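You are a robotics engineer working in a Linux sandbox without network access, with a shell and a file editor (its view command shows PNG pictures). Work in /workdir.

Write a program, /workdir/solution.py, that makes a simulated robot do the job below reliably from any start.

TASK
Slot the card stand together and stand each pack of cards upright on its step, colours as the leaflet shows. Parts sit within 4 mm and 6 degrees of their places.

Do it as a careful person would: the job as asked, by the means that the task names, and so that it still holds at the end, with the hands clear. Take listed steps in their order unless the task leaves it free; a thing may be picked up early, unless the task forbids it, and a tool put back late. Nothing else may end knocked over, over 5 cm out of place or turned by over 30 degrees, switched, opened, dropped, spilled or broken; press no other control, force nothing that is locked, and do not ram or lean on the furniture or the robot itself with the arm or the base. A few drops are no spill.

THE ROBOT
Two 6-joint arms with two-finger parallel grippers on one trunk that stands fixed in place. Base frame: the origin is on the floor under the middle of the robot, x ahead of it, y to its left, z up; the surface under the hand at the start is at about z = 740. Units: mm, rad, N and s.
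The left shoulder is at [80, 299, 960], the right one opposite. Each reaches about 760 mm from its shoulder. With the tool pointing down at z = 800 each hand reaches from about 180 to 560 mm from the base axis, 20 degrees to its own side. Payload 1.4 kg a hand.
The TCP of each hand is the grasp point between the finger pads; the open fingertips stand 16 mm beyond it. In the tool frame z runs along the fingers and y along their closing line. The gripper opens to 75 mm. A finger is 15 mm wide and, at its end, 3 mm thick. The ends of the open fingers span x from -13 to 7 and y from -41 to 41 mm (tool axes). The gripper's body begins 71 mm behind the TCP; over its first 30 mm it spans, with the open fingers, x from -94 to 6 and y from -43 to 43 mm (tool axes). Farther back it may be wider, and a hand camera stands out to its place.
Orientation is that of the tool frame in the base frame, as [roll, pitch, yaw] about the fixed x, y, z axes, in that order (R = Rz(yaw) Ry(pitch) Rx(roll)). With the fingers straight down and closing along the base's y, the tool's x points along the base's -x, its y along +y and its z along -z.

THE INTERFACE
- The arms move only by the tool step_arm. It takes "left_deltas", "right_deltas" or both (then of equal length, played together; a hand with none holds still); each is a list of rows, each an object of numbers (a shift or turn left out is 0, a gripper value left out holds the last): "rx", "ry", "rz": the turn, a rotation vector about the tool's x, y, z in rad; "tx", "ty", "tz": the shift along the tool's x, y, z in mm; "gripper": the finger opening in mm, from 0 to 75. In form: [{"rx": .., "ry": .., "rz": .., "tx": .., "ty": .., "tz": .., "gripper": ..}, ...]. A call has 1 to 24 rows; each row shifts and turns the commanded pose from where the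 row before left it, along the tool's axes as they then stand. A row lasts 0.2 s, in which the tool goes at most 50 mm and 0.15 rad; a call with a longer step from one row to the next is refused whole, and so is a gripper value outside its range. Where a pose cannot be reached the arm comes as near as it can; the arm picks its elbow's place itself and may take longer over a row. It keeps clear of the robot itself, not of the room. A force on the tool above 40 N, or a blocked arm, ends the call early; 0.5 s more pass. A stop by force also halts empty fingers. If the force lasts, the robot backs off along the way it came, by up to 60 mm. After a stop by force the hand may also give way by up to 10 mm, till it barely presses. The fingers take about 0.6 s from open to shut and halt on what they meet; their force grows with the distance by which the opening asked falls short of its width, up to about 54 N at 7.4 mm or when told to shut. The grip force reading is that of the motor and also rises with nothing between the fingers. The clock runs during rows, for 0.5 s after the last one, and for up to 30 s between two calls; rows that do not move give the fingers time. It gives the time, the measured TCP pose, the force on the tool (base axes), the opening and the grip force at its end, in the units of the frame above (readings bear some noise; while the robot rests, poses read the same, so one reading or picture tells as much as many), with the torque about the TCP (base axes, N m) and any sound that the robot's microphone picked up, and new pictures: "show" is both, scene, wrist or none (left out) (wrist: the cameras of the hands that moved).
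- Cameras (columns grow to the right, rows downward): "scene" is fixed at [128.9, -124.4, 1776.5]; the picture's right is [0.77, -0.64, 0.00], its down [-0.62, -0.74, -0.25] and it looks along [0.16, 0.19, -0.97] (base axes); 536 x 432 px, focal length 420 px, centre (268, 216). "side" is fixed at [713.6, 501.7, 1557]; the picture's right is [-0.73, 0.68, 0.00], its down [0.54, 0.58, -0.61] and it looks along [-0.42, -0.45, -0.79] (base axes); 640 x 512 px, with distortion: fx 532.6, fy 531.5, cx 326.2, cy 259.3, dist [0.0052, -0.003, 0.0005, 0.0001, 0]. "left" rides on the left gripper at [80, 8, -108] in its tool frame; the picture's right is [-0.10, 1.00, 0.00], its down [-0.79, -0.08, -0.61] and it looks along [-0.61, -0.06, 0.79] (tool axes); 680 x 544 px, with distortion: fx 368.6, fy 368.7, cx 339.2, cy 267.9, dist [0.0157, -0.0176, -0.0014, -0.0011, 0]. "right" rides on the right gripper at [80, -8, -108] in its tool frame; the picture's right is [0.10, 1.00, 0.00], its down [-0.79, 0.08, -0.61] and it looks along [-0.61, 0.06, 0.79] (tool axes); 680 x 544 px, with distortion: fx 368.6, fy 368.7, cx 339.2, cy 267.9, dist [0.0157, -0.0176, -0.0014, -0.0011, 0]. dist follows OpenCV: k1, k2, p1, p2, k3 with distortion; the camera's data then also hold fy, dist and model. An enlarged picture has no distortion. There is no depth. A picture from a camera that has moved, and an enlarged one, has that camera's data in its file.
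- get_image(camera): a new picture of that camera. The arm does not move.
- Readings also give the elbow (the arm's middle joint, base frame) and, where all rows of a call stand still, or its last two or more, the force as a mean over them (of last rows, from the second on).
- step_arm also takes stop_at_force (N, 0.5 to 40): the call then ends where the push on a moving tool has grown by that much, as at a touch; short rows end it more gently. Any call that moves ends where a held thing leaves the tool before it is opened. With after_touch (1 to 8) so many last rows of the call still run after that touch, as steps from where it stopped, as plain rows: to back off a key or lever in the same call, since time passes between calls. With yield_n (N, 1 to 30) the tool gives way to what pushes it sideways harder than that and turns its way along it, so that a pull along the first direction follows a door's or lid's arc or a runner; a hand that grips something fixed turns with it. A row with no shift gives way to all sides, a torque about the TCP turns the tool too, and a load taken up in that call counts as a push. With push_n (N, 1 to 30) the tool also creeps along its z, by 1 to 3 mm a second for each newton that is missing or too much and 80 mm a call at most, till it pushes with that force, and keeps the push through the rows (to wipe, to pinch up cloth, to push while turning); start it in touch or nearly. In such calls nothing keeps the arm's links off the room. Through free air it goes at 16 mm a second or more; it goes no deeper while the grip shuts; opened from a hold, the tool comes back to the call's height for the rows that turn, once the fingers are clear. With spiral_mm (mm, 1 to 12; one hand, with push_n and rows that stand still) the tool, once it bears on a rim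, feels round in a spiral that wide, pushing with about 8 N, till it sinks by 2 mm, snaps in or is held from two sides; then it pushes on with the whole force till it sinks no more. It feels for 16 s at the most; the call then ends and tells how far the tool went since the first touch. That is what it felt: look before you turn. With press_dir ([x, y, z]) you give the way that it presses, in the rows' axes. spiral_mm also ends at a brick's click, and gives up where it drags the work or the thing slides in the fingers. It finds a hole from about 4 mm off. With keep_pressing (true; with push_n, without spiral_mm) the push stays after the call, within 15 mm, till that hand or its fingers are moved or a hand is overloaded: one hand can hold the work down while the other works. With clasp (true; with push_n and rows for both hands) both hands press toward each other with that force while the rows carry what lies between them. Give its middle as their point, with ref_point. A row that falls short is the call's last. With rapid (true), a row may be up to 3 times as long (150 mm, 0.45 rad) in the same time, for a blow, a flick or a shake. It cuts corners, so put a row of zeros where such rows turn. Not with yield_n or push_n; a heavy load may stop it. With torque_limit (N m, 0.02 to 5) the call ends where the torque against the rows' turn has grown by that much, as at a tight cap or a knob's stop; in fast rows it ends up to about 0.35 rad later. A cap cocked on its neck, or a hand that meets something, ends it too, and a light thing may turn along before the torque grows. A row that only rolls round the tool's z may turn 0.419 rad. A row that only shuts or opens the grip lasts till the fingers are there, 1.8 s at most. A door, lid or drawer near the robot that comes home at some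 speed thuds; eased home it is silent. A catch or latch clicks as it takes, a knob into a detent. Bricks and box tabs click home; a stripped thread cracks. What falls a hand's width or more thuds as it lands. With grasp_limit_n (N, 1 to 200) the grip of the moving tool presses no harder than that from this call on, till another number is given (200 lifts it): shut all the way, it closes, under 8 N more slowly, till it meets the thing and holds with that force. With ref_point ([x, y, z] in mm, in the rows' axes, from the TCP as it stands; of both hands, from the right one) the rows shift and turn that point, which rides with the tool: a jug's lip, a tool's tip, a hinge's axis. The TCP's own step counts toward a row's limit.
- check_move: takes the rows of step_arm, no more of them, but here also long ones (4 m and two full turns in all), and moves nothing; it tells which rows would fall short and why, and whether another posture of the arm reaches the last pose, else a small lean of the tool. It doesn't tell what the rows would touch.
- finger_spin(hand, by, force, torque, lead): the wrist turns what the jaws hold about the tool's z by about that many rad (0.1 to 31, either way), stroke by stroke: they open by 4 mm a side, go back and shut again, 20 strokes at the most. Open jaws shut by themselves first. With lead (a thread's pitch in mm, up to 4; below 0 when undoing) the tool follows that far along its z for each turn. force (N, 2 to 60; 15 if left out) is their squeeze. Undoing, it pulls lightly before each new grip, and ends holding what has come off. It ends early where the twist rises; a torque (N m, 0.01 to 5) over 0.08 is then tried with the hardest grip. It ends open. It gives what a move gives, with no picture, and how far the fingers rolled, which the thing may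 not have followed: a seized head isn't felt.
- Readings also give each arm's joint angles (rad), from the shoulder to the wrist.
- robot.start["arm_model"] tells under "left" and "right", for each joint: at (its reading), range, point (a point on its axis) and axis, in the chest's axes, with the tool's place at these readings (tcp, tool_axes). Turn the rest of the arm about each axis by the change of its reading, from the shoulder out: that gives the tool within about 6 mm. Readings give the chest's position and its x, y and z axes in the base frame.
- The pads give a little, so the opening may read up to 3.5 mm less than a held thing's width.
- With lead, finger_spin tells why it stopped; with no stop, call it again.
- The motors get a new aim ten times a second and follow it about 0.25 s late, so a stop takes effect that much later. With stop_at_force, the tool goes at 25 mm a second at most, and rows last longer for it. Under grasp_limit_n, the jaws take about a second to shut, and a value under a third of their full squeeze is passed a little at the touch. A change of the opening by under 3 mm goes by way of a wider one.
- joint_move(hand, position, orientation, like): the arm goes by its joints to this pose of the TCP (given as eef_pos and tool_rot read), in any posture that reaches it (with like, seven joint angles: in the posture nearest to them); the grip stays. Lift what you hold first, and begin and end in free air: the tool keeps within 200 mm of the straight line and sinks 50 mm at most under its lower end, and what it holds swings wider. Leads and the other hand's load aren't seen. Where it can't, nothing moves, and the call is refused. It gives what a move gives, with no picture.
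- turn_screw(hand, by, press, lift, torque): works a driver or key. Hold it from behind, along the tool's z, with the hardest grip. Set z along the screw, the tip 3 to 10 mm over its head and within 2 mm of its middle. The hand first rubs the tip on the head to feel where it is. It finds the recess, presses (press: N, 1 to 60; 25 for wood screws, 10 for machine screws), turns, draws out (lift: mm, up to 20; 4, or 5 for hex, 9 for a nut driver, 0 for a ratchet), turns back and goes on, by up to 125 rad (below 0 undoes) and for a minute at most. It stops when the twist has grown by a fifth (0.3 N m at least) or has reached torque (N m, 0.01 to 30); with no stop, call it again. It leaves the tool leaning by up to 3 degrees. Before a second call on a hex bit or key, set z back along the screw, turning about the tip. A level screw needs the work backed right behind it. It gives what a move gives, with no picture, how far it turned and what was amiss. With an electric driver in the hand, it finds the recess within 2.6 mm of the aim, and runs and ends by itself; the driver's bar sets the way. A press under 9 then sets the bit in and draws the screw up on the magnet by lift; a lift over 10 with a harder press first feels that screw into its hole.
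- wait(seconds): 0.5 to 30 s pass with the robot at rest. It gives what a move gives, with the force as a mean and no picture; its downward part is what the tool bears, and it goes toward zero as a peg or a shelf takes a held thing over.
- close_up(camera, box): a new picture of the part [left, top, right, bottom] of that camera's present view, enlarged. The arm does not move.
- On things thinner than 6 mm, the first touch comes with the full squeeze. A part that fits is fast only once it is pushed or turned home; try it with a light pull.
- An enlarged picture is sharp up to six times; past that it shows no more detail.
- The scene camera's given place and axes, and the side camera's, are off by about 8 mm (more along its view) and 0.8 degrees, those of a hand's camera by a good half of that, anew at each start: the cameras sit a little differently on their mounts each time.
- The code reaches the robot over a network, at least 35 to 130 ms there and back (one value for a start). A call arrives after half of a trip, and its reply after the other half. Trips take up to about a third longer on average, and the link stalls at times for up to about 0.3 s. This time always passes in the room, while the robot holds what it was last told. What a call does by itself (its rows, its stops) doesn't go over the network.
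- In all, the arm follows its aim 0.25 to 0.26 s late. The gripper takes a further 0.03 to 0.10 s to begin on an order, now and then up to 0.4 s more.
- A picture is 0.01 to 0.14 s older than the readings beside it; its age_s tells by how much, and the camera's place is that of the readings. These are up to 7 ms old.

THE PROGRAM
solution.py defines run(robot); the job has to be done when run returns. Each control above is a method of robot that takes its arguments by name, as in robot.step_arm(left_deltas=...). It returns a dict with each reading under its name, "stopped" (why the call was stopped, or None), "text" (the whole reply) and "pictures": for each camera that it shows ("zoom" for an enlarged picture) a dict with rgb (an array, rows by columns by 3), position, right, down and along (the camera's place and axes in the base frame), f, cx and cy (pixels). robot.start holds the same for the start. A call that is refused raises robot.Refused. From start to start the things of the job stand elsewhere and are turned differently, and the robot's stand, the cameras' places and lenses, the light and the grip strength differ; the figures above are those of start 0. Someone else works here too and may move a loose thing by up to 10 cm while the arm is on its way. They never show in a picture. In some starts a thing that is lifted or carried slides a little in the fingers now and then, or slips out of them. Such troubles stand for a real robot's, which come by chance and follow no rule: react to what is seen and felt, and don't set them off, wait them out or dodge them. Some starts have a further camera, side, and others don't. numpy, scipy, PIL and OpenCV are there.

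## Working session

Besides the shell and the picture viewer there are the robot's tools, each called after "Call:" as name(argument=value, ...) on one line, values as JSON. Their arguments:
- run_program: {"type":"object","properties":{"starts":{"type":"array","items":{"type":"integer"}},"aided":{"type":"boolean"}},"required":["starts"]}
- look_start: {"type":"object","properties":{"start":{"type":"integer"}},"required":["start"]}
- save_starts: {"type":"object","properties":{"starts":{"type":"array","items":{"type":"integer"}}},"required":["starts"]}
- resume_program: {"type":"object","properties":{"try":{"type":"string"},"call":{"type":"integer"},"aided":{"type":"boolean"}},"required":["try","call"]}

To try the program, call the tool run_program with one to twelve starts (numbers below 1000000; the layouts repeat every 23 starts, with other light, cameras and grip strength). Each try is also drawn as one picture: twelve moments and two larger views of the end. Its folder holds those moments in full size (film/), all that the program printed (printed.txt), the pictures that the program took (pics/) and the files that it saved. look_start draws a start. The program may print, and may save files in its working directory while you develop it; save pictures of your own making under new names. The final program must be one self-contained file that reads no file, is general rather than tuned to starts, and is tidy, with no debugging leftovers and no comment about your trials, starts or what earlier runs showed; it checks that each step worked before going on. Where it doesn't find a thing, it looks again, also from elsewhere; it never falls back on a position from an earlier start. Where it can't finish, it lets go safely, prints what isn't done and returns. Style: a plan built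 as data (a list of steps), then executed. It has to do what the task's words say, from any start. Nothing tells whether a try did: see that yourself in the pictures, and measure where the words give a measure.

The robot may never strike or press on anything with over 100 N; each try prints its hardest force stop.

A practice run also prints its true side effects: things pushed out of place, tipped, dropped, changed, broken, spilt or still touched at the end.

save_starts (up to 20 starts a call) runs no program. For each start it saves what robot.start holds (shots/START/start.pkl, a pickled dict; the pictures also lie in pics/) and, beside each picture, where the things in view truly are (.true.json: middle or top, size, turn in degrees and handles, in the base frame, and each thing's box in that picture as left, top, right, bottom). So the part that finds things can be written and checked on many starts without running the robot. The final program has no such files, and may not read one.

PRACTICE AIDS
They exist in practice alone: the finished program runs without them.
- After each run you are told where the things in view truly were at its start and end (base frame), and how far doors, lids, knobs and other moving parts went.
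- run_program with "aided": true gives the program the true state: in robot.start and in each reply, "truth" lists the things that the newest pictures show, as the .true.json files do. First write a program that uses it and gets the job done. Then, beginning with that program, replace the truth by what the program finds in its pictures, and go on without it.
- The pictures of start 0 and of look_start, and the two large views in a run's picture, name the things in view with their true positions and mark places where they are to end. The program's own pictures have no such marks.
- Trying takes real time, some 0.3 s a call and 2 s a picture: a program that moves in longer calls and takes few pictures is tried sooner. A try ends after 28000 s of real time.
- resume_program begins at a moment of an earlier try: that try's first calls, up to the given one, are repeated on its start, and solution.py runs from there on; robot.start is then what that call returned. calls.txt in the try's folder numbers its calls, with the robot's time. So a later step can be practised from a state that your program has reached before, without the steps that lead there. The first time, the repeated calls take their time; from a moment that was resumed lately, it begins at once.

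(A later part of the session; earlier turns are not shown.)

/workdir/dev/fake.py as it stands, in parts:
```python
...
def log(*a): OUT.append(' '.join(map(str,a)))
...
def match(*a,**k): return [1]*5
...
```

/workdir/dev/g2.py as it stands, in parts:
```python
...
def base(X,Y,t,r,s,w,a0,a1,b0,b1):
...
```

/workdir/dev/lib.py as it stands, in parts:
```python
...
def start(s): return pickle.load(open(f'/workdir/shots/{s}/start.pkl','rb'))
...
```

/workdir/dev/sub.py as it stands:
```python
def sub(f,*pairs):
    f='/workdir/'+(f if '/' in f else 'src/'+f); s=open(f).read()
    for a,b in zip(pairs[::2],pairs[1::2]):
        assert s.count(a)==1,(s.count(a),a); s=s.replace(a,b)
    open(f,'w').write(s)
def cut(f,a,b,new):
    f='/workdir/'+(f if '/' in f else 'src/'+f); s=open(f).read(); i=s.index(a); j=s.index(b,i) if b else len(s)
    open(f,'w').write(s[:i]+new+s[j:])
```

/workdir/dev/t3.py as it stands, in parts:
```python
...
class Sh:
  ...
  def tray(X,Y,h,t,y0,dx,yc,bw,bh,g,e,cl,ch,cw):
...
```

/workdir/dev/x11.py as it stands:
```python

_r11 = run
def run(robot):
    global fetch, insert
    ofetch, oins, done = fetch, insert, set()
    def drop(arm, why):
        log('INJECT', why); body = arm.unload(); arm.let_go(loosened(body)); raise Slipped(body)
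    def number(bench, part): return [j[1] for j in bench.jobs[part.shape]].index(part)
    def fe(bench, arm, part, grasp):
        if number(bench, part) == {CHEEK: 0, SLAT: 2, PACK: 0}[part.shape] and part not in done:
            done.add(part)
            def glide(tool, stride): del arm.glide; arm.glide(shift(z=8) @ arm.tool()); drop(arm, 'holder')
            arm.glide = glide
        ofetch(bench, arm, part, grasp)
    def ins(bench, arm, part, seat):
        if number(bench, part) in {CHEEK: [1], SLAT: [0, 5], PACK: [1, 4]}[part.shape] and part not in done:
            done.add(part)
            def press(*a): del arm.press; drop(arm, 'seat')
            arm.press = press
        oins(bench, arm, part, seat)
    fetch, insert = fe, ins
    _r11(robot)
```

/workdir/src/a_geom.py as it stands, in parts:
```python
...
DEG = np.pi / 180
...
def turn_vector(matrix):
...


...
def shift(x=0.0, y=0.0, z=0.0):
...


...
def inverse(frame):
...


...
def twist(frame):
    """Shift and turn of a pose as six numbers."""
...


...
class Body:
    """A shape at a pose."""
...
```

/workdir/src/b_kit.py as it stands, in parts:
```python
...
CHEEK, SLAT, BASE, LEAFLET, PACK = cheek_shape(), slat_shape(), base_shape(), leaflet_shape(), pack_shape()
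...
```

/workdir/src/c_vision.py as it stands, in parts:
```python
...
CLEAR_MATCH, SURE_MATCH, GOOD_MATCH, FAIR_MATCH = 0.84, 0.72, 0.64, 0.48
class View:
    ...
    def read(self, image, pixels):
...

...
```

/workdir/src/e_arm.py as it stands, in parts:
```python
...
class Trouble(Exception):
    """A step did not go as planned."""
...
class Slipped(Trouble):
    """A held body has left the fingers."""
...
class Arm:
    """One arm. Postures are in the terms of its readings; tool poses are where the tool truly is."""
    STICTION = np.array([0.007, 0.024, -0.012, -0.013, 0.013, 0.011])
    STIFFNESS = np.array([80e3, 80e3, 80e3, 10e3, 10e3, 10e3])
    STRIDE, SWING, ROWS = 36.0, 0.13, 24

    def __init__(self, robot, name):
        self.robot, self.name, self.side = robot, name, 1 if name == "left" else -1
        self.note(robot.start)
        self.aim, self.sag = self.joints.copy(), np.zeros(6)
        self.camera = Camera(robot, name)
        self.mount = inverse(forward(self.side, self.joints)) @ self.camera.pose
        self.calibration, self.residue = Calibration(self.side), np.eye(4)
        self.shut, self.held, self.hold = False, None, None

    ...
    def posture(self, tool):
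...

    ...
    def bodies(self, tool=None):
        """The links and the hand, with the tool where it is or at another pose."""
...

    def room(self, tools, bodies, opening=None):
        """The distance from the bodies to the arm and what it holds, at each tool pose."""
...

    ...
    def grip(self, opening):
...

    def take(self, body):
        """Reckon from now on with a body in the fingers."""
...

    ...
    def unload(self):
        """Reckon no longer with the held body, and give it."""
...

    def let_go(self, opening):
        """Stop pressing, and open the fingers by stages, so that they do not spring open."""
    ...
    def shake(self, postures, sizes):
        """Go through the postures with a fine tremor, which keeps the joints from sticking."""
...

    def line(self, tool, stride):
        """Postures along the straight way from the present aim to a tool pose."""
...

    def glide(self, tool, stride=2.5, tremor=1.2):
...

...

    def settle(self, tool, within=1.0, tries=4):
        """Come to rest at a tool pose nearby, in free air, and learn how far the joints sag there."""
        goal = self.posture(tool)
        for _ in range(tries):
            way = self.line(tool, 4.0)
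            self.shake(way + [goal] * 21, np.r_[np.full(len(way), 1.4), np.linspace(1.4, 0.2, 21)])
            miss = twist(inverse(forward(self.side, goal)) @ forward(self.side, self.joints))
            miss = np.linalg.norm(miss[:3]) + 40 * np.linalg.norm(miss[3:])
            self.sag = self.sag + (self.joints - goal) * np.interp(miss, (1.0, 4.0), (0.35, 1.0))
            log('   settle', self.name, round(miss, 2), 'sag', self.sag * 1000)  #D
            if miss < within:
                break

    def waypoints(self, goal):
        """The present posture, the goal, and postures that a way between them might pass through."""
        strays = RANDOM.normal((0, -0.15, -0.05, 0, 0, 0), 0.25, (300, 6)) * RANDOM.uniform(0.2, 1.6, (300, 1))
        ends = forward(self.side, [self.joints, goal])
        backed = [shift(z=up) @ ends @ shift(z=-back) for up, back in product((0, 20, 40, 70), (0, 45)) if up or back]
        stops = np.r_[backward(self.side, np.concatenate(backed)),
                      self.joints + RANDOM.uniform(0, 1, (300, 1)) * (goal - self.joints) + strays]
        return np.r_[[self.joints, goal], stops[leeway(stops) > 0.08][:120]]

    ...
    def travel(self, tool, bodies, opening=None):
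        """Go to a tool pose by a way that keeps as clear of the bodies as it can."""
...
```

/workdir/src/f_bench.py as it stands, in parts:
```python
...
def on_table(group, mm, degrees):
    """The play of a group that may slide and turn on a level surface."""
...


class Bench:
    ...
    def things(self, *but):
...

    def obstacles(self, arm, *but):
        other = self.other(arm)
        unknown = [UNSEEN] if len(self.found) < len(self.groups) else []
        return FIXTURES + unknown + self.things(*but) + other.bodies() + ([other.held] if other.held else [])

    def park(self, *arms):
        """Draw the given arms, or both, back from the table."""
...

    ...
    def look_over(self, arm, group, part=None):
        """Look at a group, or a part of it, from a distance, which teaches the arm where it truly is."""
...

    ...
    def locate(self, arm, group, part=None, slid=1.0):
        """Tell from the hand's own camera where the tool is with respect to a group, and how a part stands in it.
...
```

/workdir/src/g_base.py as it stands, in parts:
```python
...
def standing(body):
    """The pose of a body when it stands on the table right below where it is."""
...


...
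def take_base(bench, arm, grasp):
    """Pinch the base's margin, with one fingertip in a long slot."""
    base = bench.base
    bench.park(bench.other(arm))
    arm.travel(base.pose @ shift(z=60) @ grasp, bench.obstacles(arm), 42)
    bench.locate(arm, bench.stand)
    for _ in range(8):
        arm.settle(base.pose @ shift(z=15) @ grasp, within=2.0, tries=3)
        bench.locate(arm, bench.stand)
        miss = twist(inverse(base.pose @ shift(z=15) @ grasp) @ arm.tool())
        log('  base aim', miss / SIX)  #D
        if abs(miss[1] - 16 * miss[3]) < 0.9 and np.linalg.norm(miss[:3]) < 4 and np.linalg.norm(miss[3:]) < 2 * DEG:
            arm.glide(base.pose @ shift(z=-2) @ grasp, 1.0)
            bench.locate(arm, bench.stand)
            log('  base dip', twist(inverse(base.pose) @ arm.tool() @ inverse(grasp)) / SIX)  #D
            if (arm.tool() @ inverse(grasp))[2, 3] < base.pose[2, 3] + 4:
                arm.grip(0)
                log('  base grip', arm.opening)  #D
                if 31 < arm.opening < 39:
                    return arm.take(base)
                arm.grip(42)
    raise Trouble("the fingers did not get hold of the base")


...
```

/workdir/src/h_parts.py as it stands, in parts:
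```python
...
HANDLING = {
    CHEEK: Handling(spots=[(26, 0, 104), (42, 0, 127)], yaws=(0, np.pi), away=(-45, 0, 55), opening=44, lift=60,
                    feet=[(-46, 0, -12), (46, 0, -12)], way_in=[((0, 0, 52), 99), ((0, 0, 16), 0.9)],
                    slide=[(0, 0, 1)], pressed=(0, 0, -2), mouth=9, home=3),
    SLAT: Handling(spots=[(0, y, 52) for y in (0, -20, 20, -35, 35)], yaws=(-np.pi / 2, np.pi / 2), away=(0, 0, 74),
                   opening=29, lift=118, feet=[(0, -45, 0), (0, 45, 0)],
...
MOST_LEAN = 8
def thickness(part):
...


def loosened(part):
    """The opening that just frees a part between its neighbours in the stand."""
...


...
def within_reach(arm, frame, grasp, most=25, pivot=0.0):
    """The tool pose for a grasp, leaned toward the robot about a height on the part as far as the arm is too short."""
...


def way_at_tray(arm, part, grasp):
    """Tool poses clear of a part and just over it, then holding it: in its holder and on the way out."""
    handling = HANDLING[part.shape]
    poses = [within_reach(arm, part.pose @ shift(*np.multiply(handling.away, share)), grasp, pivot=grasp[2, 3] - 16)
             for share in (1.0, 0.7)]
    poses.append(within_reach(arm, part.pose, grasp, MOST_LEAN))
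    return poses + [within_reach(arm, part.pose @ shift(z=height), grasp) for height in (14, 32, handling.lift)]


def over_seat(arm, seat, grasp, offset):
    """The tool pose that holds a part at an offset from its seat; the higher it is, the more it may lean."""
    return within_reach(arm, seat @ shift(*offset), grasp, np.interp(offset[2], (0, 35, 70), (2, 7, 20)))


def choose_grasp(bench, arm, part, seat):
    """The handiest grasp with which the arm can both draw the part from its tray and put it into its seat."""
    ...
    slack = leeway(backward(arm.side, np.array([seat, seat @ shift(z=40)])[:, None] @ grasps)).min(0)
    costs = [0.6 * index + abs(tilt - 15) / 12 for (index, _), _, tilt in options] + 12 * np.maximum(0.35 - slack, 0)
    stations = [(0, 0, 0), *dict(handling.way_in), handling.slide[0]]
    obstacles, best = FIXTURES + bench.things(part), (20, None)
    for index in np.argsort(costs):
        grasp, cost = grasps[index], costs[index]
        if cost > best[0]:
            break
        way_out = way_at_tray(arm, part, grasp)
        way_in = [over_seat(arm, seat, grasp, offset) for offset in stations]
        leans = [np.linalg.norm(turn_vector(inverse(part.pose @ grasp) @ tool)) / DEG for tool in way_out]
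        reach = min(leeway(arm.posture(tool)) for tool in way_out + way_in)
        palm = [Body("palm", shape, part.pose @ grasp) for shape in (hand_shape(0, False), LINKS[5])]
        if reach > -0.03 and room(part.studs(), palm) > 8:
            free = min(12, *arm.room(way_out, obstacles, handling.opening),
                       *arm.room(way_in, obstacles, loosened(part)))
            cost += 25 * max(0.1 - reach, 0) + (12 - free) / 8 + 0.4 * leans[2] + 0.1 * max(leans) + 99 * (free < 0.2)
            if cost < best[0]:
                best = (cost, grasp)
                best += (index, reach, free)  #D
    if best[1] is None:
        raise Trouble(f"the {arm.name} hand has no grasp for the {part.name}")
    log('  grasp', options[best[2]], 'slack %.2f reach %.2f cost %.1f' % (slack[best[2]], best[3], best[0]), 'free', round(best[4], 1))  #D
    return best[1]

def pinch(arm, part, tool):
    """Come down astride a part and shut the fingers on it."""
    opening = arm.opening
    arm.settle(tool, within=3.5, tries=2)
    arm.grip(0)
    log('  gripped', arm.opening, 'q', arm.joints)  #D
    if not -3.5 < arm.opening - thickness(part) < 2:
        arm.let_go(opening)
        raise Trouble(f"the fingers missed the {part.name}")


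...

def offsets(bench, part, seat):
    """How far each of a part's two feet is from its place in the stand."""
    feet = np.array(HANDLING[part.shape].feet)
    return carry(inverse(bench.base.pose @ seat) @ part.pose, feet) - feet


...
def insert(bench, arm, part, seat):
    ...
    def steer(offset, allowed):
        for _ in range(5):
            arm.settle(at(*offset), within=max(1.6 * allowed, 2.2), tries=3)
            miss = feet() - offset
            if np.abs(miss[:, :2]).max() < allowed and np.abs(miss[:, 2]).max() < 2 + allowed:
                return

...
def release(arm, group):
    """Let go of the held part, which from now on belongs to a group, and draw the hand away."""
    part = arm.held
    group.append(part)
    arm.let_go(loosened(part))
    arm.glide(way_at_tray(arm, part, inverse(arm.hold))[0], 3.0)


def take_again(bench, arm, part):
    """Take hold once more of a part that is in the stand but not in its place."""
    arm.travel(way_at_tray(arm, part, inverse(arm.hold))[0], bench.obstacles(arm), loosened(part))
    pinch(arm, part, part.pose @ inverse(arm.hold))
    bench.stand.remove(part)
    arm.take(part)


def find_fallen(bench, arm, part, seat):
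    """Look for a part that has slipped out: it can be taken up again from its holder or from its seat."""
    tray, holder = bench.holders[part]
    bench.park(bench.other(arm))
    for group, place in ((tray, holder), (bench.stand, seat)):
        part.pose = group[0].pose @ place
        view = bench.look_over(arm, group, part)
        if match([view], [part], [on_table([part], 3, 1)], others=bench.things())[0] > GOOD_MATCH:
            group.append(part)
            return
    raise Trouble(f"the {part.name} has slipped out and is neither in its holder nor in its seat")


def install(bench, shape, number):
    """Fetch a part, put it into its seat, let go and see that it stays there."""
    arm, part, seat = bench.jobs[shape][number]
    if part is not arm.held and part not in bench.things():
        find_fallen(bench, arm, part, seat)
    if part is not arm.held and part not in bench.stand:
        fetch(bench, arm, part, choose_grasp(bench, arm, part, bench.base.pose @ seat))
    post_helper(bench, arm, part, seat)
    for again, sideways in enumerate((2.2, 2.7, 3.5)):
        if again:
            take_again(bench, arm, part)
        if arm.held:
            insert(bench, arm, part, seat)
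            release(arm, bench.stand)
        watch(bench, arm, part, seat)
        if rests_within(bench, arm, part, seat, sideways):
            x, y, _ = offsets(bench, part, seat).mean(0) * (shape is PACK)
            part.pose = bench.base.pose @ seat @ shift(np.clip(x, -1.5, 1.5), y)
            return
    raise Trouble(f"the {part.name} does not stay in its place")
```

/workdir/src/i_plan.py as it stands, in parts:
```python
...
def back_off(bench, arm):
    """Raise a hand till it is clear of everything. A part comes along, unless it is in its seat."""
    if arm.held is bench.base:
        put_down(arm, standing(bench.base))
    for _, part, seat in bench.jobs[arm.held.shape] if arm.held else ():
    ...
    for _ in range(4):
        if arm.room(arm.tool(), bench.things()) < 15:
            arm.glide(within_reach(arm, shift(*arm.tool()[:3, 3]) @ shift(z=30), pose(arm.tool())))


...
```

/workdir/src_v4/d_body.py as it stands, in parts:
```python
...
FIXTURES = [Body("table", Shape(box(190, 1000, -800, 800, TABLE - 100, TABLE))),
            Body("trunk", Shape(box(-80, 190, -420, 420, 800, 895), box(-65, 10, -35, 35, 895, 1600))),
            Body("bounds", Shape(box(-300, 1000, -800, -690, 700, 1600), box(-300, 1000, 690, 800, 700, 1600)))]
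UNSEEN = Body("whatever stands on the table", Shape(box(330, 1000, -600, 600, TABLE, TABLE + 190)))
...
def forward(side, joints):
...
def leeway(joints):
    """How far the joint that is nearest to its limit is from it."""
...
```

```bash
cd /workdir && rm -rf src_v5 && cp -r src src_v5 && python3 - <<'E'
exec(open('dev/sub.py').read())
cut('e_arm.py','    def settle(self','    def waypoints','''    def settle(self, tool, within=1.0, tries=3):
        """Come to rest at a tool pose nearby, in free air, and learn how far the joints sag there."""
        goal, sag = self.posture(tool), self.sag
        for most in (25, 18, 12)[:tries]:
            way = self.line(tool, 4.0)
            self.shake(way + [goal] * 21, np.r_[np.full(len(way), 1.4), np.linspace(1.4, 0.2, 21)])
            miss = twist(inverse(forward(self.side, goal)) @ forward(self.side, self.joints))
            miss = np.linalg.norm(miss[:3]) + 40 * np.linalg.norm(miss[3:])
            self.sag = self.sag + (self.joints - goal) * np.interp(miss, (1.0, 4.0), (0.35, 1.0))
            self.sag = np.clip(self.sag, -self.MOST_SAG, self.MOST_SAG)
            log('   settle', self.name, round(miss, 2), 'sag', self.sag * 1000)  #D
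            if miss > most:
                self.sag = sag
                raise Trouble(f"something is in the way of the {self.name} hand")
            if miss < within:
                break

''')
sub('e_arm.py','    STRIDE, SWING, ROWS = 36.0, 0.13, 24\n','    STRIDE, SWING, ROWS, MOST_SAG = 36.0, 0.13, 24, 0.06\n',
 'self.shut, self.held, self.hold = False, None, None','self.shut, self.grasp, self.held, self.hold = False, None, None, None',
 '''    """One arm. Postures are in the terms of its readings; tool poses are where the tool truly is."""''',
 '''    """One arm. Postures are in the terms of its readings; tool poses are where the tool truly is.

    Its grasp is the tool's pose on a part as it was planned; its hold is the part's pose in the tool as last seen.
    """''')
sub('f_bench.py','''    def obstacles(self, arm, *but):
        other = self.other(arm)
        unknown = [UNSEEN] if len(self.found) < len(self.groups) else []
        return FIXTURES + unknown + self.things(*but) + other.bodies() + ([other.held] if other.held else [])
''','''    def has_fallen(self, arm, part):
        return part is not arm.held and part not in self.things()

    def places(self, part, seat):
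        """The groups that have a place for a part, each with the part's pose there."""
        return [(group, group[0].pose @ place) for group, place in (self.holders[part], (self.stand, seat))]

    def stand_ins(self):
        """Bodies in the places where a part that has slipped out may be standing."""
        return [Body(part.name, part.shape, frame) for jobs in self.jobs.values() for arm, part, seat in jobs
                if self.has_fallen(arm, part) for _, frame in self.places(part, seat)]

    def obstacles(self, arm):
        other = self.other(arm)
        unknown = [UNSEEN] if len(self.found) < len(self.groups) else self.stand_ins()
        return FIXTURES + unknown + self.things() + other.bodies() + ([other.held] if other.held else [])
''')
cut('h_parts.py','def pinch(','def offsets(','''def take_hold(bench, arm, group, part, opening):
    """Come down astride a part that stands in a group, by eye, and shut the fingers on it."""
    leeway_mm = min((opening - thickness(part)) / 3.5, 3.8)
    arm.travel(way_to(arm, part, arm.grasp)[0], bench.obstacles(arm), opening)
    bench.locate(arm, group, part)
    arm.settle(way_to(arm, part, arm.grasp)[1], leeway_mm)
    bench.locate(arm, group, part)
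    astride = way_to(arm, part, arm.grasp)[2]
    arm.settle(astride, within=3.5, tries=2)
    arm.grip(0)
    log('  gripped', arm.opening, 'q', arm.joints)  #D
    if not -3.5 < arm.opening - thickness(part) < 2:
        arm.let_go(opening)
        raise Trouble(f"the fingers missed the {part.name}")
    part.pose = astride @ inverse(arm.grasp)
    group.remove(part)
    arm.take(part)


def fetch(bench, arm, part, seat):
    """Draw a part up out of its tray."""
    arm.grasp = choose_grasp(bench, arm, part, bench.base.pose @ seat)
    take_hold(bench, arm, bench.holders[part][0], part, HANDLING[part.shape].opening)
    for tool, stride in zip(way_out(arm, part, arm.grasp), (2.0, 3.0, 8.0)):
        arm.glide(tool, stride)


''')
cut('h_parts.py','def way_at_tray(','def over_seat(','''def way_to(arm, part, grasp):
    """Tool poses clear of a part, just over it and astride it."""
    overs = [part.pose @ shift(*np.multiply(HANDLING[part.shape].away, share)) for share in (1.0, 0.7)]
    return [*(within_reach(arm, over, grasp, pivot=grasp[2, 3] - 16) for over in overs),
            within_reach(arm, part.pose, grasp, MOST_LEAN)]


def way_out(arm, part, grasp):
    """Tool poses that draw a part up out of its holder."""
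    return [within_reach(arm, part.pose @ shift(z=height), grasp) for height in (14, 32, HANDLING[part.shape].lift)]


''')
cut('h_parts.py','def take_again(','def install(','''def find_fallen(bench, arm, part, seat):
    """Look for a part that has slipped out: it can be taken up again from its holder or from its seat."""
    group, part.pose = min(bench.places(part, seat), key=lambda place: np.linalg.norm((place[1] - part.pose)[:2, 3]))
    bench.park(bench.other(arm))
    view = bench.look_over(arm, group, part)
    bench.park(arm)
    if match([view], [part], [on_table([part], 1.0, 0.5)], others=bench.things())[0] < FAIR_MATCH:
        raise Trouble(f"the {part.name} has slipped out and is neither in its holder nor in its seat")
    group.append(part)


''')
sub('h_parts.py','''        way_out = way_at_tray(arm, part, grasp)
        way_in = [over_seat(arm, seat, grasp, offset) for offset in stations]
        leans = [np.linalg.norm(turn_vector(inverse(part.pose @ grasp) @ tool)) / DEG for tool in way_out]
        reach = min(leeway(arm.posture(tool)) for tool in way_out + way_in)
''','''        at_tray = way_to(arm, part, grasp) + way_out(arm, part, grasp)
        at_stand = [over_seat(arm, seat, grasp, offset) for offset in stations]
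        leans = [np.linalg.norm(turn_vector(inverse(part.pose @ grasp) @ tool)) / DEG for tool in at_tray]
        reach = min(leeway(arm.posture(tool)) for tool in at_tray + at_stand)
''','''*arm.room(way_out, obstacles, handling.opening),
                       *arm.room(way_in,''','''*arm.room(at_tray, obstacles, handling.opening),
                       *arm.room(at_stand,''',
'arm.glide(way_at_tray(arm, part, inverse(arm.hold))[0], 3.0)','arm.glide(way_to(arm, part, inverse(arm.hold))[0], 3.0)',
'    if part is not arm.held and part not in bench.things():\n','    if bench.has_fallen(arm, part):\n',
'fetch(bench, arm, part, choose_grasp(bench, arm, part, bench.base.pose @ seat))','fetch(bench, arm, part, seat)',
'            take_again(bench, arm, part)\n','            take_hold(bench, arm, bench.stand, part, loosened(part))\n',
', within=max(1.6 * allowed, 2.2), tries=3)',', within=max(1.6 * allowed, 2.2))',
'''    leeway_mm = min((opening - thickness(part)) / 3.5, 3.8)
''','',
'arm.grasp)[1], leeway_mm)','arm.grasp)[1], within=min((opening - thickness(part)) / 3.5, 4.0))')
sub('g_base.py','within=2.0, tries=3)','within=2.0)')
E
grep -n "way_at_tray\|obstacles(arm, \|obstacles(helper, \|tries=" src/*.py; cat dev/all.sh; grep -n "way_at_tray\|pinch\|take_again\|fetch" dev/fake.py dev/*.sh
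```

```text
src/e_arm.py:237:    def settle(self, tool, within=1.0, tries=3):
src/g_base.py:23:    arm.settle(frame @ shift(z=8) @ inverse(arm.hold), within=4.0, tries=2)
src/g_base.py:105:        arm.settle(shift(z=12) @ arm.tool(), within=4.0, tries=2)
src/h_parts.py:109:    arm.settle(astride, within=3.5, tries=2)
src/h_parts.py:225:        arm.settle(at(0, 0, 5), tries=1)
src/i_plan.py:152:        arm.settle(at(aside, 34), within=2.0, tries=2)
(OMP_NUM_THREADS=1 python3 dev/fake.py 0 1 2 3 4 5 6 7 8 9 10 11 > v/f1.txt & OMP_NUM_THREADS=1 python3 dev/fake.py 12 13 14 15 16 17 18 19 20 21 22 > v/f2.txt; wait; cat v/f1.txt v/f2.txt | cut -c1-220)
```

```bash
cd /workdir && python3 - <<'E'
exec(open('dev/sub.py').read())
sub('i_plan.py','if arm.room(arm.tool(), bench.things()) < 15:','if arm.room(arm.tool(), bench.things() + bench.stand_ins()) < 15:')
open('dev/x11.py','w').write('''
_r11 = run
def run(robot):
    global fetch, insert, rests_within
    ofetch, oins, orest, done = fetch, insert, rests_within, set()
    mode = int(abs(robot.start['left_eef_pos'][0]) * 10) % 3
    log('MODE', mode)
    def drop(arm, why):
        log('INJECT', why); body = arm.unload(); arm.let_go(loosened(body)); raise Slipped(body)
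    def number(bench, part): return [j[1] for j in bench.jobs[part.shape]].index(part)
    def fe(bench, arm, part, grasp):
        if number(bench, part) == {CHEEK: 0, SLAT: 2, PACK: 0}[part.shape] and part not in done:
            done.add(part)
            def glide(tool, stride): del arm.glide; arm.glide(shift(z=8) @ arm.tool()); drop(arm, 'holder')
            arm.glide = glide
        ofetch(bench, arm, part, grasp)
    def ins(bench, arm, part, seat):
        if number(bench, part) in {CHEEK: [1], SLAT: [0, 5], PACK: [1, 4]}[part.shape] and part not in done:
            done.add(part)
            def press(*a): del arm.press; drop(arm, 'seat')
            def glide(tool, stride): del arm.glide; arm.glide(tool, stride); drop(arm, 'mouth')
            if mode: arm.press = press
            else: arm.glide = glide
        oins(bench, arm, part, seat)
    def rest(bench, arm, part, seat, sideways):
        r = orest(bench, arm, part, seat, sideways)
        if not arm.held and number(bench, part) in {CHEEK: [0], SLAT: [1, 4], PACK: [2, 3]}[part.shape] and (part, 1) not in done:
            done.add((part, 1)); log('INJECT again'); return False
        return r
    fetch, insert, rests_within = fe, ins, rest
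    _r11(robot)
''')
E
python3 dev/build.py dev/x11.py
```

```text
1838 lines
```

Call:
run_program(starts=[4,14,20,13,2,7,9,10], aided=true)

```text
start 4: the program ran to its end; ended at 709 s after 322 calls; force stops 0; side effects: none; picture: runs/031_start4/film.png
truly, at the start (base frame, mm): card stand base middle [435.0, -9.0, 749.0], turned 161.0 degrees; stepped cheek middle [485.0, 343.0, 838.0], turned -83.0 degrees; stepped cheek middle [505.0, -355.0, 838.0], turned -95.0 degrees; teal name slat middle [400.0, 214.0, 790.0], turned -83.0 degrees; plain slat middle [439.0, 219.0, 790.0], turned -83.0 degrees; plain slat middle [479.0, 223.0, 790.0], turned -83.0 degrees; plain slat middle [519.0, 228.0, 790.0], turned -83.0 degrees; plain slat middle [559.0, 233.0, 790.0], turned -83.0 degrees; plain slat middle [598.0, 238.0, 790.0], turned -83.0 degrees; yellow notecard pack middle [514.0, -239.0, 793.0], turned -95.0 degrees; pink notecard pack middle [612.0, -247.0, 793.0], turned -95.0 degrees; green notecard pack middle [417.0, -231.0, 793.0], turned -95.0 degrees; purple notecard pack middle [465.0, -235.0, 793.0], turned -95.0 degrees; blue notecard pack middle [563.0, -243.0, 793.0], turned -95.0 degrees; slat tray middle [495.0, 256.0, 756.0], turned -83.0 degrees; card pack tray middle [511.0, -275.0, 756.0], turned -95.0 degrees
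truly, at the end (base frame, mm): card stand base middle [345.0, 37.0, 749.0], turned -79.0 degrees; stepped cheek middle [397.0, 206.0, 760.0], turned -95.0 degrees; stepped cheek middle [431.0, 105.0, 763.0], turned -163.0 degrees; teal name slat middle [409.0, 216.0, 803.0], turned -84.0 degrees; plain slat middle [435.0, 263.0, 790.0], turned -94.0 degrees; plain slat middle [473.0, 258.0, 790.0], turned -94.0 degrees; plain slat middle [513.0, 256.0, 790.0], turned -94.0 degrees; plain slat middle [553.0, 253.0, 790.0], turned -95.0 degrees; plain slat middle [593.0, 249.0, 790.0], turned -95.0 degrees; yellow notecard pack middle [514.0, -239.0, 793.0], turned -95.0 degrees; pink notecard pack middle [612.0, -247.0, 793.0], turned -95.0 degrees; green notecard pack middle [417.0, -231.0, 793.0], turned -95.0 degrees; purple notecard pack middle [465.0, -235.0, 793.0], turned -95.0 degrees; blue notecard pack middle [563.0, -243.0, 793.0], turned -95.0 degrees; slat tray middle [496.0, 289.0, 756.0], turned -95.0 degrees; card pack tray middle [511.0, -275.0, 756.0], turned -95.0 degrees
While trying to slot in cheek 1: the cheek slipped out of the fingers
While trying to slot in cheek 2: the cheek slipped out of the fingers
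While trying to slot in slat 1: the slat slipped out of the fingers
While trying to slot in slat 1: the slat or the stand is not seen where it should be
While trying to slot in slat 1: the base is not where it should be
While trying to slot in slat 1: the base is not to be seen
While trying to slot in slat 1: the base is not where it should be
While trying to slot in slat 1: the base is not to be seen
Stopped because the base is not to be seen. Not done: slot in slat 1; slot in slat 2; slot in slat 3; slot in slat 4; slot in slat 5; slot in slat 6; stand its pack on step 1; stand its pack on step 2; stand its pack on step 3; stand its pack on step 4; stand its pack on step 5; see that all is in place; draw the hands back.

start 14: the program ran to its end; ended at 1424 s after 670 calls; force stops 0; side effects: none; picture: runs/031_start14/film.png
truly, at the start (base frame, mm): card stand base middle [456.0, 35.0, 749.0], turned -58.0 degrees; stepped cheek middle [445.0, 391.0, 838.0], turned -91.0 degrees; stepped cheek middle [458.0, -314.0, 838.0], turned -90.0 degrees; teal name slat middle [342.0, 275.0, 790.0], turned -91.0 degrees; plain slat middle [382.0, 275.0, 790.0], turned -91.0 degrees; plain slat middle [422.0, 274.0, 790.0], turned -91.0 degrees; plain slat middle [462.0, 273.0, 790.0], turned -91.0 degrees; plain slat middle [502.0, 272.0, 790.0], turned -91.0 degrees; plain slat middle [542.0, 271.0, 790.0], turned -91.0 degrees; yellow notecard pack middle [457.0, -198.0, 793.0], turned -90.0 degrees; pink notecard pack middle [555.0, -197.0, 793.0], turned -90.0 degrees; green notecard pack middle [359.0, -198.0, 793.0], turned -90.0 degrees; purple notecard pack middle [408.0, -198.0, 793.0], turned -90.0 degrees; blue notecard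 pack middle [506.0, -197.0, 793.0], turned -90.0 degrees; slat tray middle [443.0, 303.0, 756.0], turned -91.0 degrees; card pack tray middle [457.0, -234.0, 756.0], turned -90.0 degrees
truly, at the end (base frame, mm): card stand base middle [357.0, 3.0, 749.0], turned -90.0 degrees; stepped cheek middle [357.0, 49.0, 837.0], turned -90.0 degrees; stepped cheek middle [358.0, -42.0, 837.0], turned -90.0 degrees; teal name slat middle [305.0, 3.0, 802.0], turned -90.0 degrees; plain slat middle [326.0, 3.0, 828.0], turned -90.0 degrees; plain slat middle [347.0, 3.0, 854.0], turned -90.0 degrees; plain slat middle [368.0, 3.0, 880.0], turned -90.0 degrees; plain slat middle [389.0, 4.0, 906.0], turned -90.0 degrees; plain slat middle [410.0, 4.0, 932.0], turned -90.0 degrees; yellow notecard pack middle [316.0, 2.0, 859.0], turned -90.0 degrees; pink notecard pack middle [335.0, 2.0, 885.0], turned -90.0 degrees; green notecard pack middle [358.0, 3.0, 911.0], turned -90.0 degrees; purple notecard pack middle [380.0, 3.0, 937.0], turned -90.0 degrees; blue notecard pack middle [400.0, 5.0, 963.0], turned -90.0 degrees; slat tray middle [444.0, 303.0, 756.0], turned -91.0 degrees; card pack tray middle [458.0, -234.0, 756.0], turned -90.0 degrees
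While trying to slot in cheek 1: the cheek slipped out of the fingers
While trying to slot in cheek 2: the cheek slipped out of the fingers
While trying to slot in slat 1: the slat slipped out of the fingers
While trying to slot in slat 3: the slat slipped out of the fingers
While trying to slot in slat 6: the slat slipped out of the fingers
While trying to stand its pack on step 1: the pack slipped out of the fingers
While trying to stand its pack on step 2: the pack slipped out of the fingers
While trying to stand its pack on step 5: the pack slipped out of the fingers
The stand is slotted together and every pack stands on its step.

start 20: the program ran to its end; ended at 1514 s after 702 calls; force stops 0; side effects: none; picture: runs/031_start20/film.png
truly, at the start (base frame, mm): card stand base middle [435.0, -3.0, 749.0], turned 117.0 degrees; stepped cheek middle [450.0, 343.0, 838.0], turned -90.0 degrees; stepped cheek middle [448.0, -346.0, 838.0], turned -89.0 degrees; teal name slat middle [350.0, 225.0, 790.0], turned -90.0 degrees; plain slat middle [390.0, 225.0, 790.0], turned -90.0 degrees; plain slat middle [430.0, 225.0, 790.0], turned -90.0 degrees; plain slat middle [470.0, 225.0, 790.0], turned -90.0 degrees; plain slat middle [510.0, 225.0, 790.0], turned -90.0 degrees; plain slat middle [550.0, 225.0, 790.0], turned -90.0 degrees; yellow notecard pack middle [445.0, -230.0, 793.0], turned -89.0 degrees; pink notecard pack middle [543.0, -227.0, 793.0], turned -89.0 degrees; green notecard pack middle [347.0, -232.0, 793.0], turned -89.0 degrees; purple notecard pack middle [396.0, -231.0, 793.0], turned -89.0 degrees; blue notecard pack middle [494.0, -228.0, 793.0], turned -89.0 degrees; card pack tray middle [446.0, -266.0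, 756.0], turned -89.0 degrees; slat tray middle [450.0, 255.0, 756.0], turned -90.0 degrees
truly, at the end (base frame, mm): card stand base middle [355.0, -5.0, 749.0], turned -89.0 degrees; stepped cheek middle [354.0, 40.0, 837.0], turned -89.0 degrees; stepped cheek middle [356.0, -50.0, 837.0], turned -89.0 degrees; teal name slat middle [303.0, -6.0, 802.0], turned -89.0 degrees; plain slat middle [324.0, -6.0, 828.0], turned -89.0 degrees; plain slat middle [345.0, -5.0, 854.0], turned -89.0 degrees; plain slat middle [365.0, -5.0, 880.0], turned -89.0 degrees; plain slat middle [386.0, -4.0, 906.0], turned -89.0 degrees; plain slat middle [407.0, -4.0, 932.0], turned -89.0 degrees; yellow notecard pack middle [312.0, -6.0, 859.0], turned -89.0 degrees; pink notecard pack middle [333.0, -5.0, 885.0], turned -89.0 degrees; green notecard pack middle [354.0, -6.0, 911.0], turned -88.0 degrees; purple notecard pack middle [377.0, -4.0, 937.0], turned -89.0 degrees; blue notecard pack middle [397.0, -5.0, 963.0], turned -89.0 degrees; card pack tray middle [446.0, -266.0, 756.0], turned -89.0 degrees; slat tray middle [449.0, 255.0, 756.0], turned -90.0 degrees
While trying to slot in cheek 1: the cheek slipped out of the fingers
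While trying to slot in cheek 2: the cheek slipped out of the fingers
While trying to slot in slat 1: the slat slipped out of the fingers
While trying to slot in slat 3: the slat slipped out of the fingers
While trying to slot in slat 6: the slat slipped out of the fingers
While trying to stand its pack on step 1: the pack slipped out of the fingers
While trying to stand its pack on step 2: the pack slipped out of the fingers
While trying to stand its pack on step 5: the pack slipped out of the fingers
The stand is slotted together and every pack stands on its step.

start 13: the program ran to its end; ended at 1410 s after 652 calls; force stops 0; side effects: none; picture: runs/031_start13/film.png
truly, at the start (base frame, mm): card stand base middle [439.0, -100.0, 749.0], turned -64.0 degrees; stepped cheek middle [500.0, 254.0, 838.0], turned -90.0 degrees; stepped cheek middle [508.0, -469.0, 838.0], turned -85.0 degrees; teal name slat middle [399.0, 136.0, 790.0], turned -90.0 degrees; plain slat middle [439.0, 136.0, 790.0], turned -90.0 degrees; plain slat middle [479.0, 136.0, 790.0], turned -90.0 degrees; plain slat middle [519.0, 135.0, 790.0], turned -90.0 degrees; plain slat middle [559.0, 135.0, 790.0], turned -90.0 degrees; plain slat middle [599.0, 135.0, 790.0], turned -90.0 degrees; yellow notecard pack middle [499.0, -353.0, 793.0], turned -85.0 degrees; pink notecard pack middle [596.0, -345.0, 793.0], turned -85.0 degrees; green notecard pack middle [401.0, -361.0, 793.0], turned -85.0 degrees; purple notecard pack middle [450.0, -357.0, 793.0], turned -85.0 degrees; blue notecard pack middle [547.0, -349.0, 793.0], turned -85.0 degrees; slat tray middle [500.0, 166.0, 756.0], turned -90.0 degrees; card pack tray middle [501.0, -389.0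, 756.0], turned -85.0 degrees
truly, at the end (base frame, mm): card stand base middle [407.0, -73.0, 749.0], turned -91.0 degrees; stepped cheek middle [408.0, -28.0, 837.0], turned -91.0 degrees; stepped cheek middle [406.0, -118.0, 837.0], turned -91.0 degrees; teal name slat middle [354.0, -72.0, 802.0], turned -91.0 degrees; plain slat middle [376.0, -73.0, 828.0], turned -91.0 degrees; plain slat middle [397.0, -73.0, 854.0], turned -91.0 degrees; plain slat middle [417.0, -73.0, 880.0], turned -91.0 degrees; plain slat middle [439.0, -74.0, 906.0], turned -91.0 degrees; plain slat middle [459.0, -74.0, 932.0], turned -91.0 degrees; yellow notecard pack middle [365.0, -74.0, 859.0], turned -91.0 degrees; pink notecard pack middle [385.0, -75.0, 885.0], turned -91.0 degrees; green notecard pack middle [407.0, -72.0, 911.0], turned -91.0 degrees; purple notecard pack middle [426.0, -74.0, 937.0], turned -91.0 degrees; blue notecard pack middle [450.0, -75.0, 963.0], turned -91.0 degrees; card pack tray middle [501.0, -389.0, 756.0], turned -85.0 degrees
While trying to slot in cheek 1: the cheek slipped out of the fingers
While trying to slot in cheek 2: the cheek slipped out of the fingers
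While trying to slot in slat 1: the slat slipped out of the fingers
While trying to slot in slat 2: something is in the way of the left hand
While trying to slot in slat 3: the slat slipped out of the fingers
While trying to slot in slat 6: the slat slipped out of the fingers
While trying to stand its pack on step 1: the pack slipped out of the fingers
While trying to stand its pack on step 2: the pack slipped out of the fingers
While trying to stand its pack on step 5: the pack slipped out of the fingers
The stand is slotted together and every pack stands on its step.

start 2: the program ran to its end; ended at 385 s after 180 calls; force stops 0; side effects: none; picture: runs/031_start2/film.png
truly, at the start (base frame, mm): card stand base middle [409.0, 52.0, 749.0], turned 82.0 degrees; stepped cheek middle [444.0, 401.0, 838.0], turned -90.0 degrees; stepped cheek middle [486.0, -288.0, 838.0], turned -78.0 degrees; teal name slat middle [344.0, 283.0, 790.0], turned -90.0 degrees; plain slat middle [384.0, 283.0, 790.0], turned -90.0 degrees; plain slat middle [424.0, 283.0, 790.0], turned -90.0 degrees; plain slat middle [464.0, 283.0, 790.0], turned -90.0 degrees; plain slat middle [504.0, 283.0, 790.0], turned -90.0 degrees; plain slat middle [544.0, 283.0, 790.0], turned -90.0 degrees; yellow notecard pack middle [462.0, -174.0, 793.0], turned -78.0 degrees; pink notecard pack middle [558.0, -154.0, 793.0], turned -78.0 degrees; green notecard pack middle [366.0, -194.0, 793.0], turned -78.0 degrees; purple notecard pack middle [414.0, -184.0, 793.0], turned -78.0 degrees; blue notecard pack middle [510.0, -164.0, 793.0], turned -78.0 degrees; slat tray middle [444.0, 313.0, 756.0], turned -90.0 degrees; card pack tray middle [470.0, -209.0, 756.0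], turned -78.0 degrees
truly, at the end (base frame, mm): card stand base middle [385.0, 24.0, 749.0], turned -89.0 degrees; stepped cheek middle [532.0, 150.0, 756.0], turned 107.0 degrees; stepped cheek middle [385.0, -21.0, 837.0], turned -89.0 degrees; teal name slat middle [344.0, 283.0, 790.0], turned -90.0 degrees; plain slat middle [384.0, 283.0, 790.0], turned -90.0 degrees; plain slat middle [421.0, 279.0, 790.0], turned -90.0 degrees; plain slat middle [464.0, 283.0, 790.0], turned -90.0 degrees; plain slat middle [507.0, 294.0, 790.0], turned -90.0 degrees; plain slat middle [546.0, 283.0, 790.0], turned -90.0 degrees; yellow notecard pack middle [462.0, -174.0, 793.0], turned -78.0 degrees; pink notecard pack middle [558.0, -154.0, 793.0], turned -78.0 degrees; green notecard pack middle [366.0, -194.0, 793.0], turned -78.0 degrees; purple notecard pack middle [414.0, -184.0, 793.0], turned -78.0 degrees; blue notecard pack middle [510.0, -164.0, 793.0], turned -78.0 degrees; slat tray middle [444.0, 313.0, 756.0], turned -90.0 degrees; card pack tray middle [470.0, -209.0, 756.0], turned -78.0 degrees
While trying to slot in cheek 1: the cheek slipped out of the fingers
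While trying to slot in cheek 2: the cheek slipped out of the fingers
While trying to slot in cheek 2: the cheek has slipped out and is neither in its holder nor in its seat
While trying to slot in cheek 2: the cheek has slipped out and is neither in its holder nor in its seat
While trying to slot in cheek 2: the cheek has slipped out and is neither in its holder nor in its seat
While trying to slot in cheek 2: the cheek has slipped out and is neither in its holder nor in its seat
While trying to slot in cheek 2: the cheek has slipped out and is neither in its holder nor in its seat
Stopped because the cheek has slipped out and is neither in its holder nor in its seat. Not done: slot in cheek 2; slot in slat 1; slot in slat 2; slot in slat 3; slot in slat 4; slot in slat 5; slot in slat 6; stand its pack on step 1; stand its pack on step 2; stand its pack on step 3; stand its pack on step 4; stand its pack on step 5; see that all is in place; draw the hands back.

start 7: the program ran to its end; ended at 1471 s after 672 calls; force stops 0; side effects: none; picture: runs/031_start7/film.png
truly, at the start (base frame, mm): card stand base middle [488.0, -123.0, 749.0], turned 10.0 degrees; stepped cheek middle [443.0, 237.0, 838.0], turned -86.0 degrees; stepped cheek middle [447.0, -460.0, 838.0], turned -93.0 degrees; teal name slat middle [351.0, 113.0, 790.0], turned -86.0 degrees; plain slat middle [391.0, 115.0, 790.0], turned -86.0 degrees; plain slat middle [431.0, 118.0, 790.0], turned -86.0 degrees; plain slat middle [471.0, 121.0, 790.0], turned -86.0 degrees; plain slat middle [511.0, 124.0, 790.0], turned -86.0 degrees; plain slat middle [551.0, 126.0, 790.0], turned -86.0 degrees; yellow notecard pack middle [453.0, -344.0, 793.0], turned -93.0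 degrees; pink notecard pack middle [551.0, -349.0, 793.0], turned -93.0 degrees; green notecard pack middle [355.0, -339.0, 793.0], turned -93.0 degrees; purple notecard pack middle [404.0, -341.0, 793.0], turned -93.0 degrees; blue notecard pack middle [502.0, -346.0, 793.0], turned -93.0 degrees; card pack tray middle [451.0, -380.0, 756.0], turned -93.0 degrees; slat tray middle [449.0, 149.0, 756.0], turned -86.0 degrees
truly, at the end (base frame, mm): card stand base middle [369.0, -93.0, 749.0], turned -90.0 degrees; stepped cheek middle [369.0, -48.0, 837.0], turned -90.0 degrees; stepped cheek middle [369.0, -138.0, 837.0], turned -90.0 degrees; teal name slat middle [317.0, -93.0, 802.0], turned -90.0 degrees; plain slat middle [338.0, -93.0, 828.0], turned -90.0 degrees; plain slat middle [358.0, -93.0, 854.0], turned -90.0 degrees; plain slat middle [380.0, -93.0, 880.0], turned -90.0 degrees; plain slat middle [400.0, -93.0, 906.0], turned -90.0 degrees; plain slat middle [422.0, -93.0, 932.0], turned -90.0 degrees; yellow notecard pack middle [328.0, -94.0, 859.0], turned -90.0 degrees; pink notecard pack middle [348.0, -95.0, 885.0], turned -90.0 degrees; green notecard pack middle [367.0, -92.0, 911.0], turned -90.0 degrees; purple notecard pack middle [390.0, -94.0, 937.0], turned -90.0 degrees; blue notecard pack middle [410.0, -94.0, 963.0], turned -90.0 degrees; card pack tray middle [451.0, -380.0, 756.0], turned -93.0 degrees
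While trying to slot in cheek 1: the cheek slipped out of the fingers
While trying to slot in cheek 2: the cheek slipped out of the fingers
While trying to slot in slat 1: the slat slipped out of the fingers
While trying to slot in slat 3: the slat slipped out of the fingers
While trying to slot in slat 6: the slat slipped out of the fingers
While trying to stand its pack on step 1: the pack slipped out of the fingers
While trying to stand its pack on step 2: the pack slipped out of the fingers
While trying to stand its pack on step 5: the pack slipped out of the fingers
The stand is slotted together and every pack stands on its step.

start 9: the program ran to its end; ended at 1328 s after 577 calls; force stops 0; side effects: none; picture: runs/031_start9/film.png
truly, at the start (base frame, mm): card stand base middle [503.0, -5.0, 749.0], turned 168.0 degrees; stepped cheek middle [502.0, 349.0, 838.0], turned -93.0 degrees; stepped cheek middle [502.0, -339.0, 838.0], turned -91.0 degrees; teal name slat middle [397.0, 236.0, 790.0], turned -93.0 degrees; plain slat middle [437.0, 234.0, 790.0], turned -93.0 degrees; plain slat middle [477.0, 232.0, 790.0], turned -93.0 degrees; plain slat middle [517.0, 230.0, 790.0], turned -93.0 degrees; plain slat middle [557.0, 229.0, 790.0], turned -93.0 degrees; plain slat middle [597.0, 227.0, 790.0], turned -93.0 degrees; yellow notecard pack middle [505.0, -223.0, 793.0], turned -91.0 degrees; pink notecard pack middle [603.0, -226.0, 793.0], turned -91.0 degrees; green notecard pack middle [407.0, -221.0, 793.0], turned -91.0 degrees; purple notecard pack middle [456.0, -222.0, 793.0], turned -91.0 degrees; blue notecard pack middle [554.0, -224.0, 793.0], turned -91.0 degrees; slat tray middle [498.0, 261.0, 756.0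], turned -93.0 degrees; card pack tray middle [504.0, -259.0, 756.0], turned -91.0 degrees
truly, at the end (base frame, mm): card stand base middle [404.0, 9.0, 749.0], turned -89.0 degrees; stepped cheek middle [403.0, 54.0, 837.0], turned -89.0 degrees; stepped cheek middle [405.0, -36.0, 837.0], turned -89.0 degrees; teal name slat middle [351.0, 8.0, 802.0], turned -88.0 degrees; plain slat middle [371.0, 9.0, 828.0], turned -88.0 degrees; plain slat middle [394.0, 9.0, 854.0], turned -88.0 degrees; plain slat middle [415.0, 9.0, 880.0], turned -88.0 degrees; plain slat middle [435.0, 10.0, 906.0], turned -88.0 degrees; plain slat middle [456.0, 10.0, 932.0], turned -88.0 degrees; yellow notecard pack middle [358.0, 8.0, 859.0], turned -88.0 degrees; pink notecard pack middle [394.0, 13.0, 910.0], turned -88.0 degrees; green notecard pack middle [407.0, -221.0, 793.0], turned -92.0 degrees; purple notecard pack middle [456.0, -222.0, 793.0], turned -91.0 degrees; blue notecard pack middle [554.0, -224.0, 793.0], turned -91.0 degrees; card pack tray middle [504.0, -259.0, 756.0], turned -91.0 degrees; slat tray middle [498.0, 261.0, 756.0], turned -92.0 degrees
While trying to slot in cheek 1: the cheek slipped out of the fingers
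While trying to slot in cheek 2: the cheek slipped out of the fingers
While trying to slot in slat 1: the slat slipped out of the fingers
While trying to slot in slat 1: the base is not where it should be
While trying to slot in slat 3: the slat slipped out of the fingers
While trying to slot in slat 6: the slat slipped out of the fingers
While trying to stand its pack on step 1: the pack slipped out of the fingers
While trying to stand its pack on step 2: the pack is not where it should be
While trying to stand its pack on step 2: the pack slipped out of the fingers
While trying to stand its pack on step 2: the pack has slipped out and is neither in its holder nor in its seat
While trying to stand its pack on step 2: the pack has slipped out and is neither in its holder nor in its seat
While trying to stand its pack on step 2: the pack has slipped out and is neither in its holder nor in its seat
While trying to stand its pack on step 2: the base is not where it should be
Stopped because the base is not where it should be. Not done: stand its pack on step 2; stand its pack on step 3; stand its pack on step 4; stand its pack on step 5; see that all is in place; draw the hands back.

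start 10: the program ran to its end; ended at 1669 s after 739 calls; force stops 0; side effects: none; picture: runs/031_start10/film.png
truly, at the start (base frame, mm): card stand base middle [395.0, -131.0, 749.0], turned 92.0 degrees; stepped cheek middle [486.0, 248.0, 838.0], turned -85.0 degrees; stepped cheek middle [508.0, -455.0, 838.0], turned -92.0 degrees; teal name slat middle [397.0, 122.0, 790.0], turned -85.0 degrees; plain slat middle [437.0, 125.0, 790.0], turned -85.0 degrees; plain slat middle [477.0, 129.0, 790.0], turned -85.0 degrees; plain slat middle [517.0, 132.0, 790.0], turned -85.0 degrees; plain slat middle [556.0, 136.0, 790.0], turned -85.0 degrees; plain slat middle [596.0, 139.0, 790.0], turned -85.0 degrees; yellow notecard pack middle [511.0, -339.0, 793.0], turned -92.0 degrees; pink notecard pack middle [609.0, -342.0, 793.0], turned -92.0 degrees; green notecard pack middle [413.0, -336.0, 793.0], turned -92.0 degrees; purple notecard pack middle [462.0, -338.0, 793.0], turned -92.0 degrees; blue notecard pack middle [560.0, -340.0, 793.0], turned -92.0 degrees; slat tray middle [494.0, 160.0, 756.0], turned -85.0 degrees; card pack tray middle [510.0, -375.0, 756.0], turned -92.0 degrees
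truly, at the end (base frame, mm): card stand base middle [409.0, -87.0, 749.0], turned -90.0 degrees; stepped cheek middle [410.0, -42.0, 837.0], turned -90.0 degrees; stepped cheek middle [410.0, -132.0, 837.0], turned -90.0 degrees; teal name slat middle [357.0, -87.0, 802.0], turned -90.0 degrees; plain slat middle [378.0, -87.0, 828.0], turned -90.0 degrees; plain slat middle [399.0, -87.0, 854.0], turned -90.0 degrees; plain slat middle [420.0, -87.0, 880.0], turned -90.0 degrees; plain slat middle [441.0, -87.0, 906.0], turned -90.0 degrees; plain slat middle [462.0, -88.0, 932.0], turned -90.0 degrees; yellow notecard pack middle [365.0, -88.0, 859.0], turned -90.0 degrees; pink notecard pack middle [386.0, -87.0, 885.0], turned -90.0 degrees; green notecard pack middle [408.0, -88.0, 911.0], turned -90.0 degrees; purple notecard pack middle [429.0, -88.0, 937.0], turned -90.0 degrees; blue notecard pack middle [452.0, -86.0, 963.0], turned -90.0 degrees; card pack tray middle [507.0, -374.0, 756.0], turned -91.0 degrees
While trying to slot in cheek 1: the cheek slipped out of the fingers
While trying to slot in cheek 2: the cheek slipped out of the fingers
While trying to slot in slat 1: the slat slipped out of the fingers
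While trying to slot in slat 3: the slat slipped out of the fingers
While trying to slot in slat 6: the slat slipped out of the fingers
While trying to stand its pack on step 1: the pack slipped out of the fingers
While trying to stand its pack on step 2: the pack slipped out of the fingers
While trying to stand its pack on step 5: the pack slipped out of the fingers
The stand is slotted together and every pack stands on its step.
```

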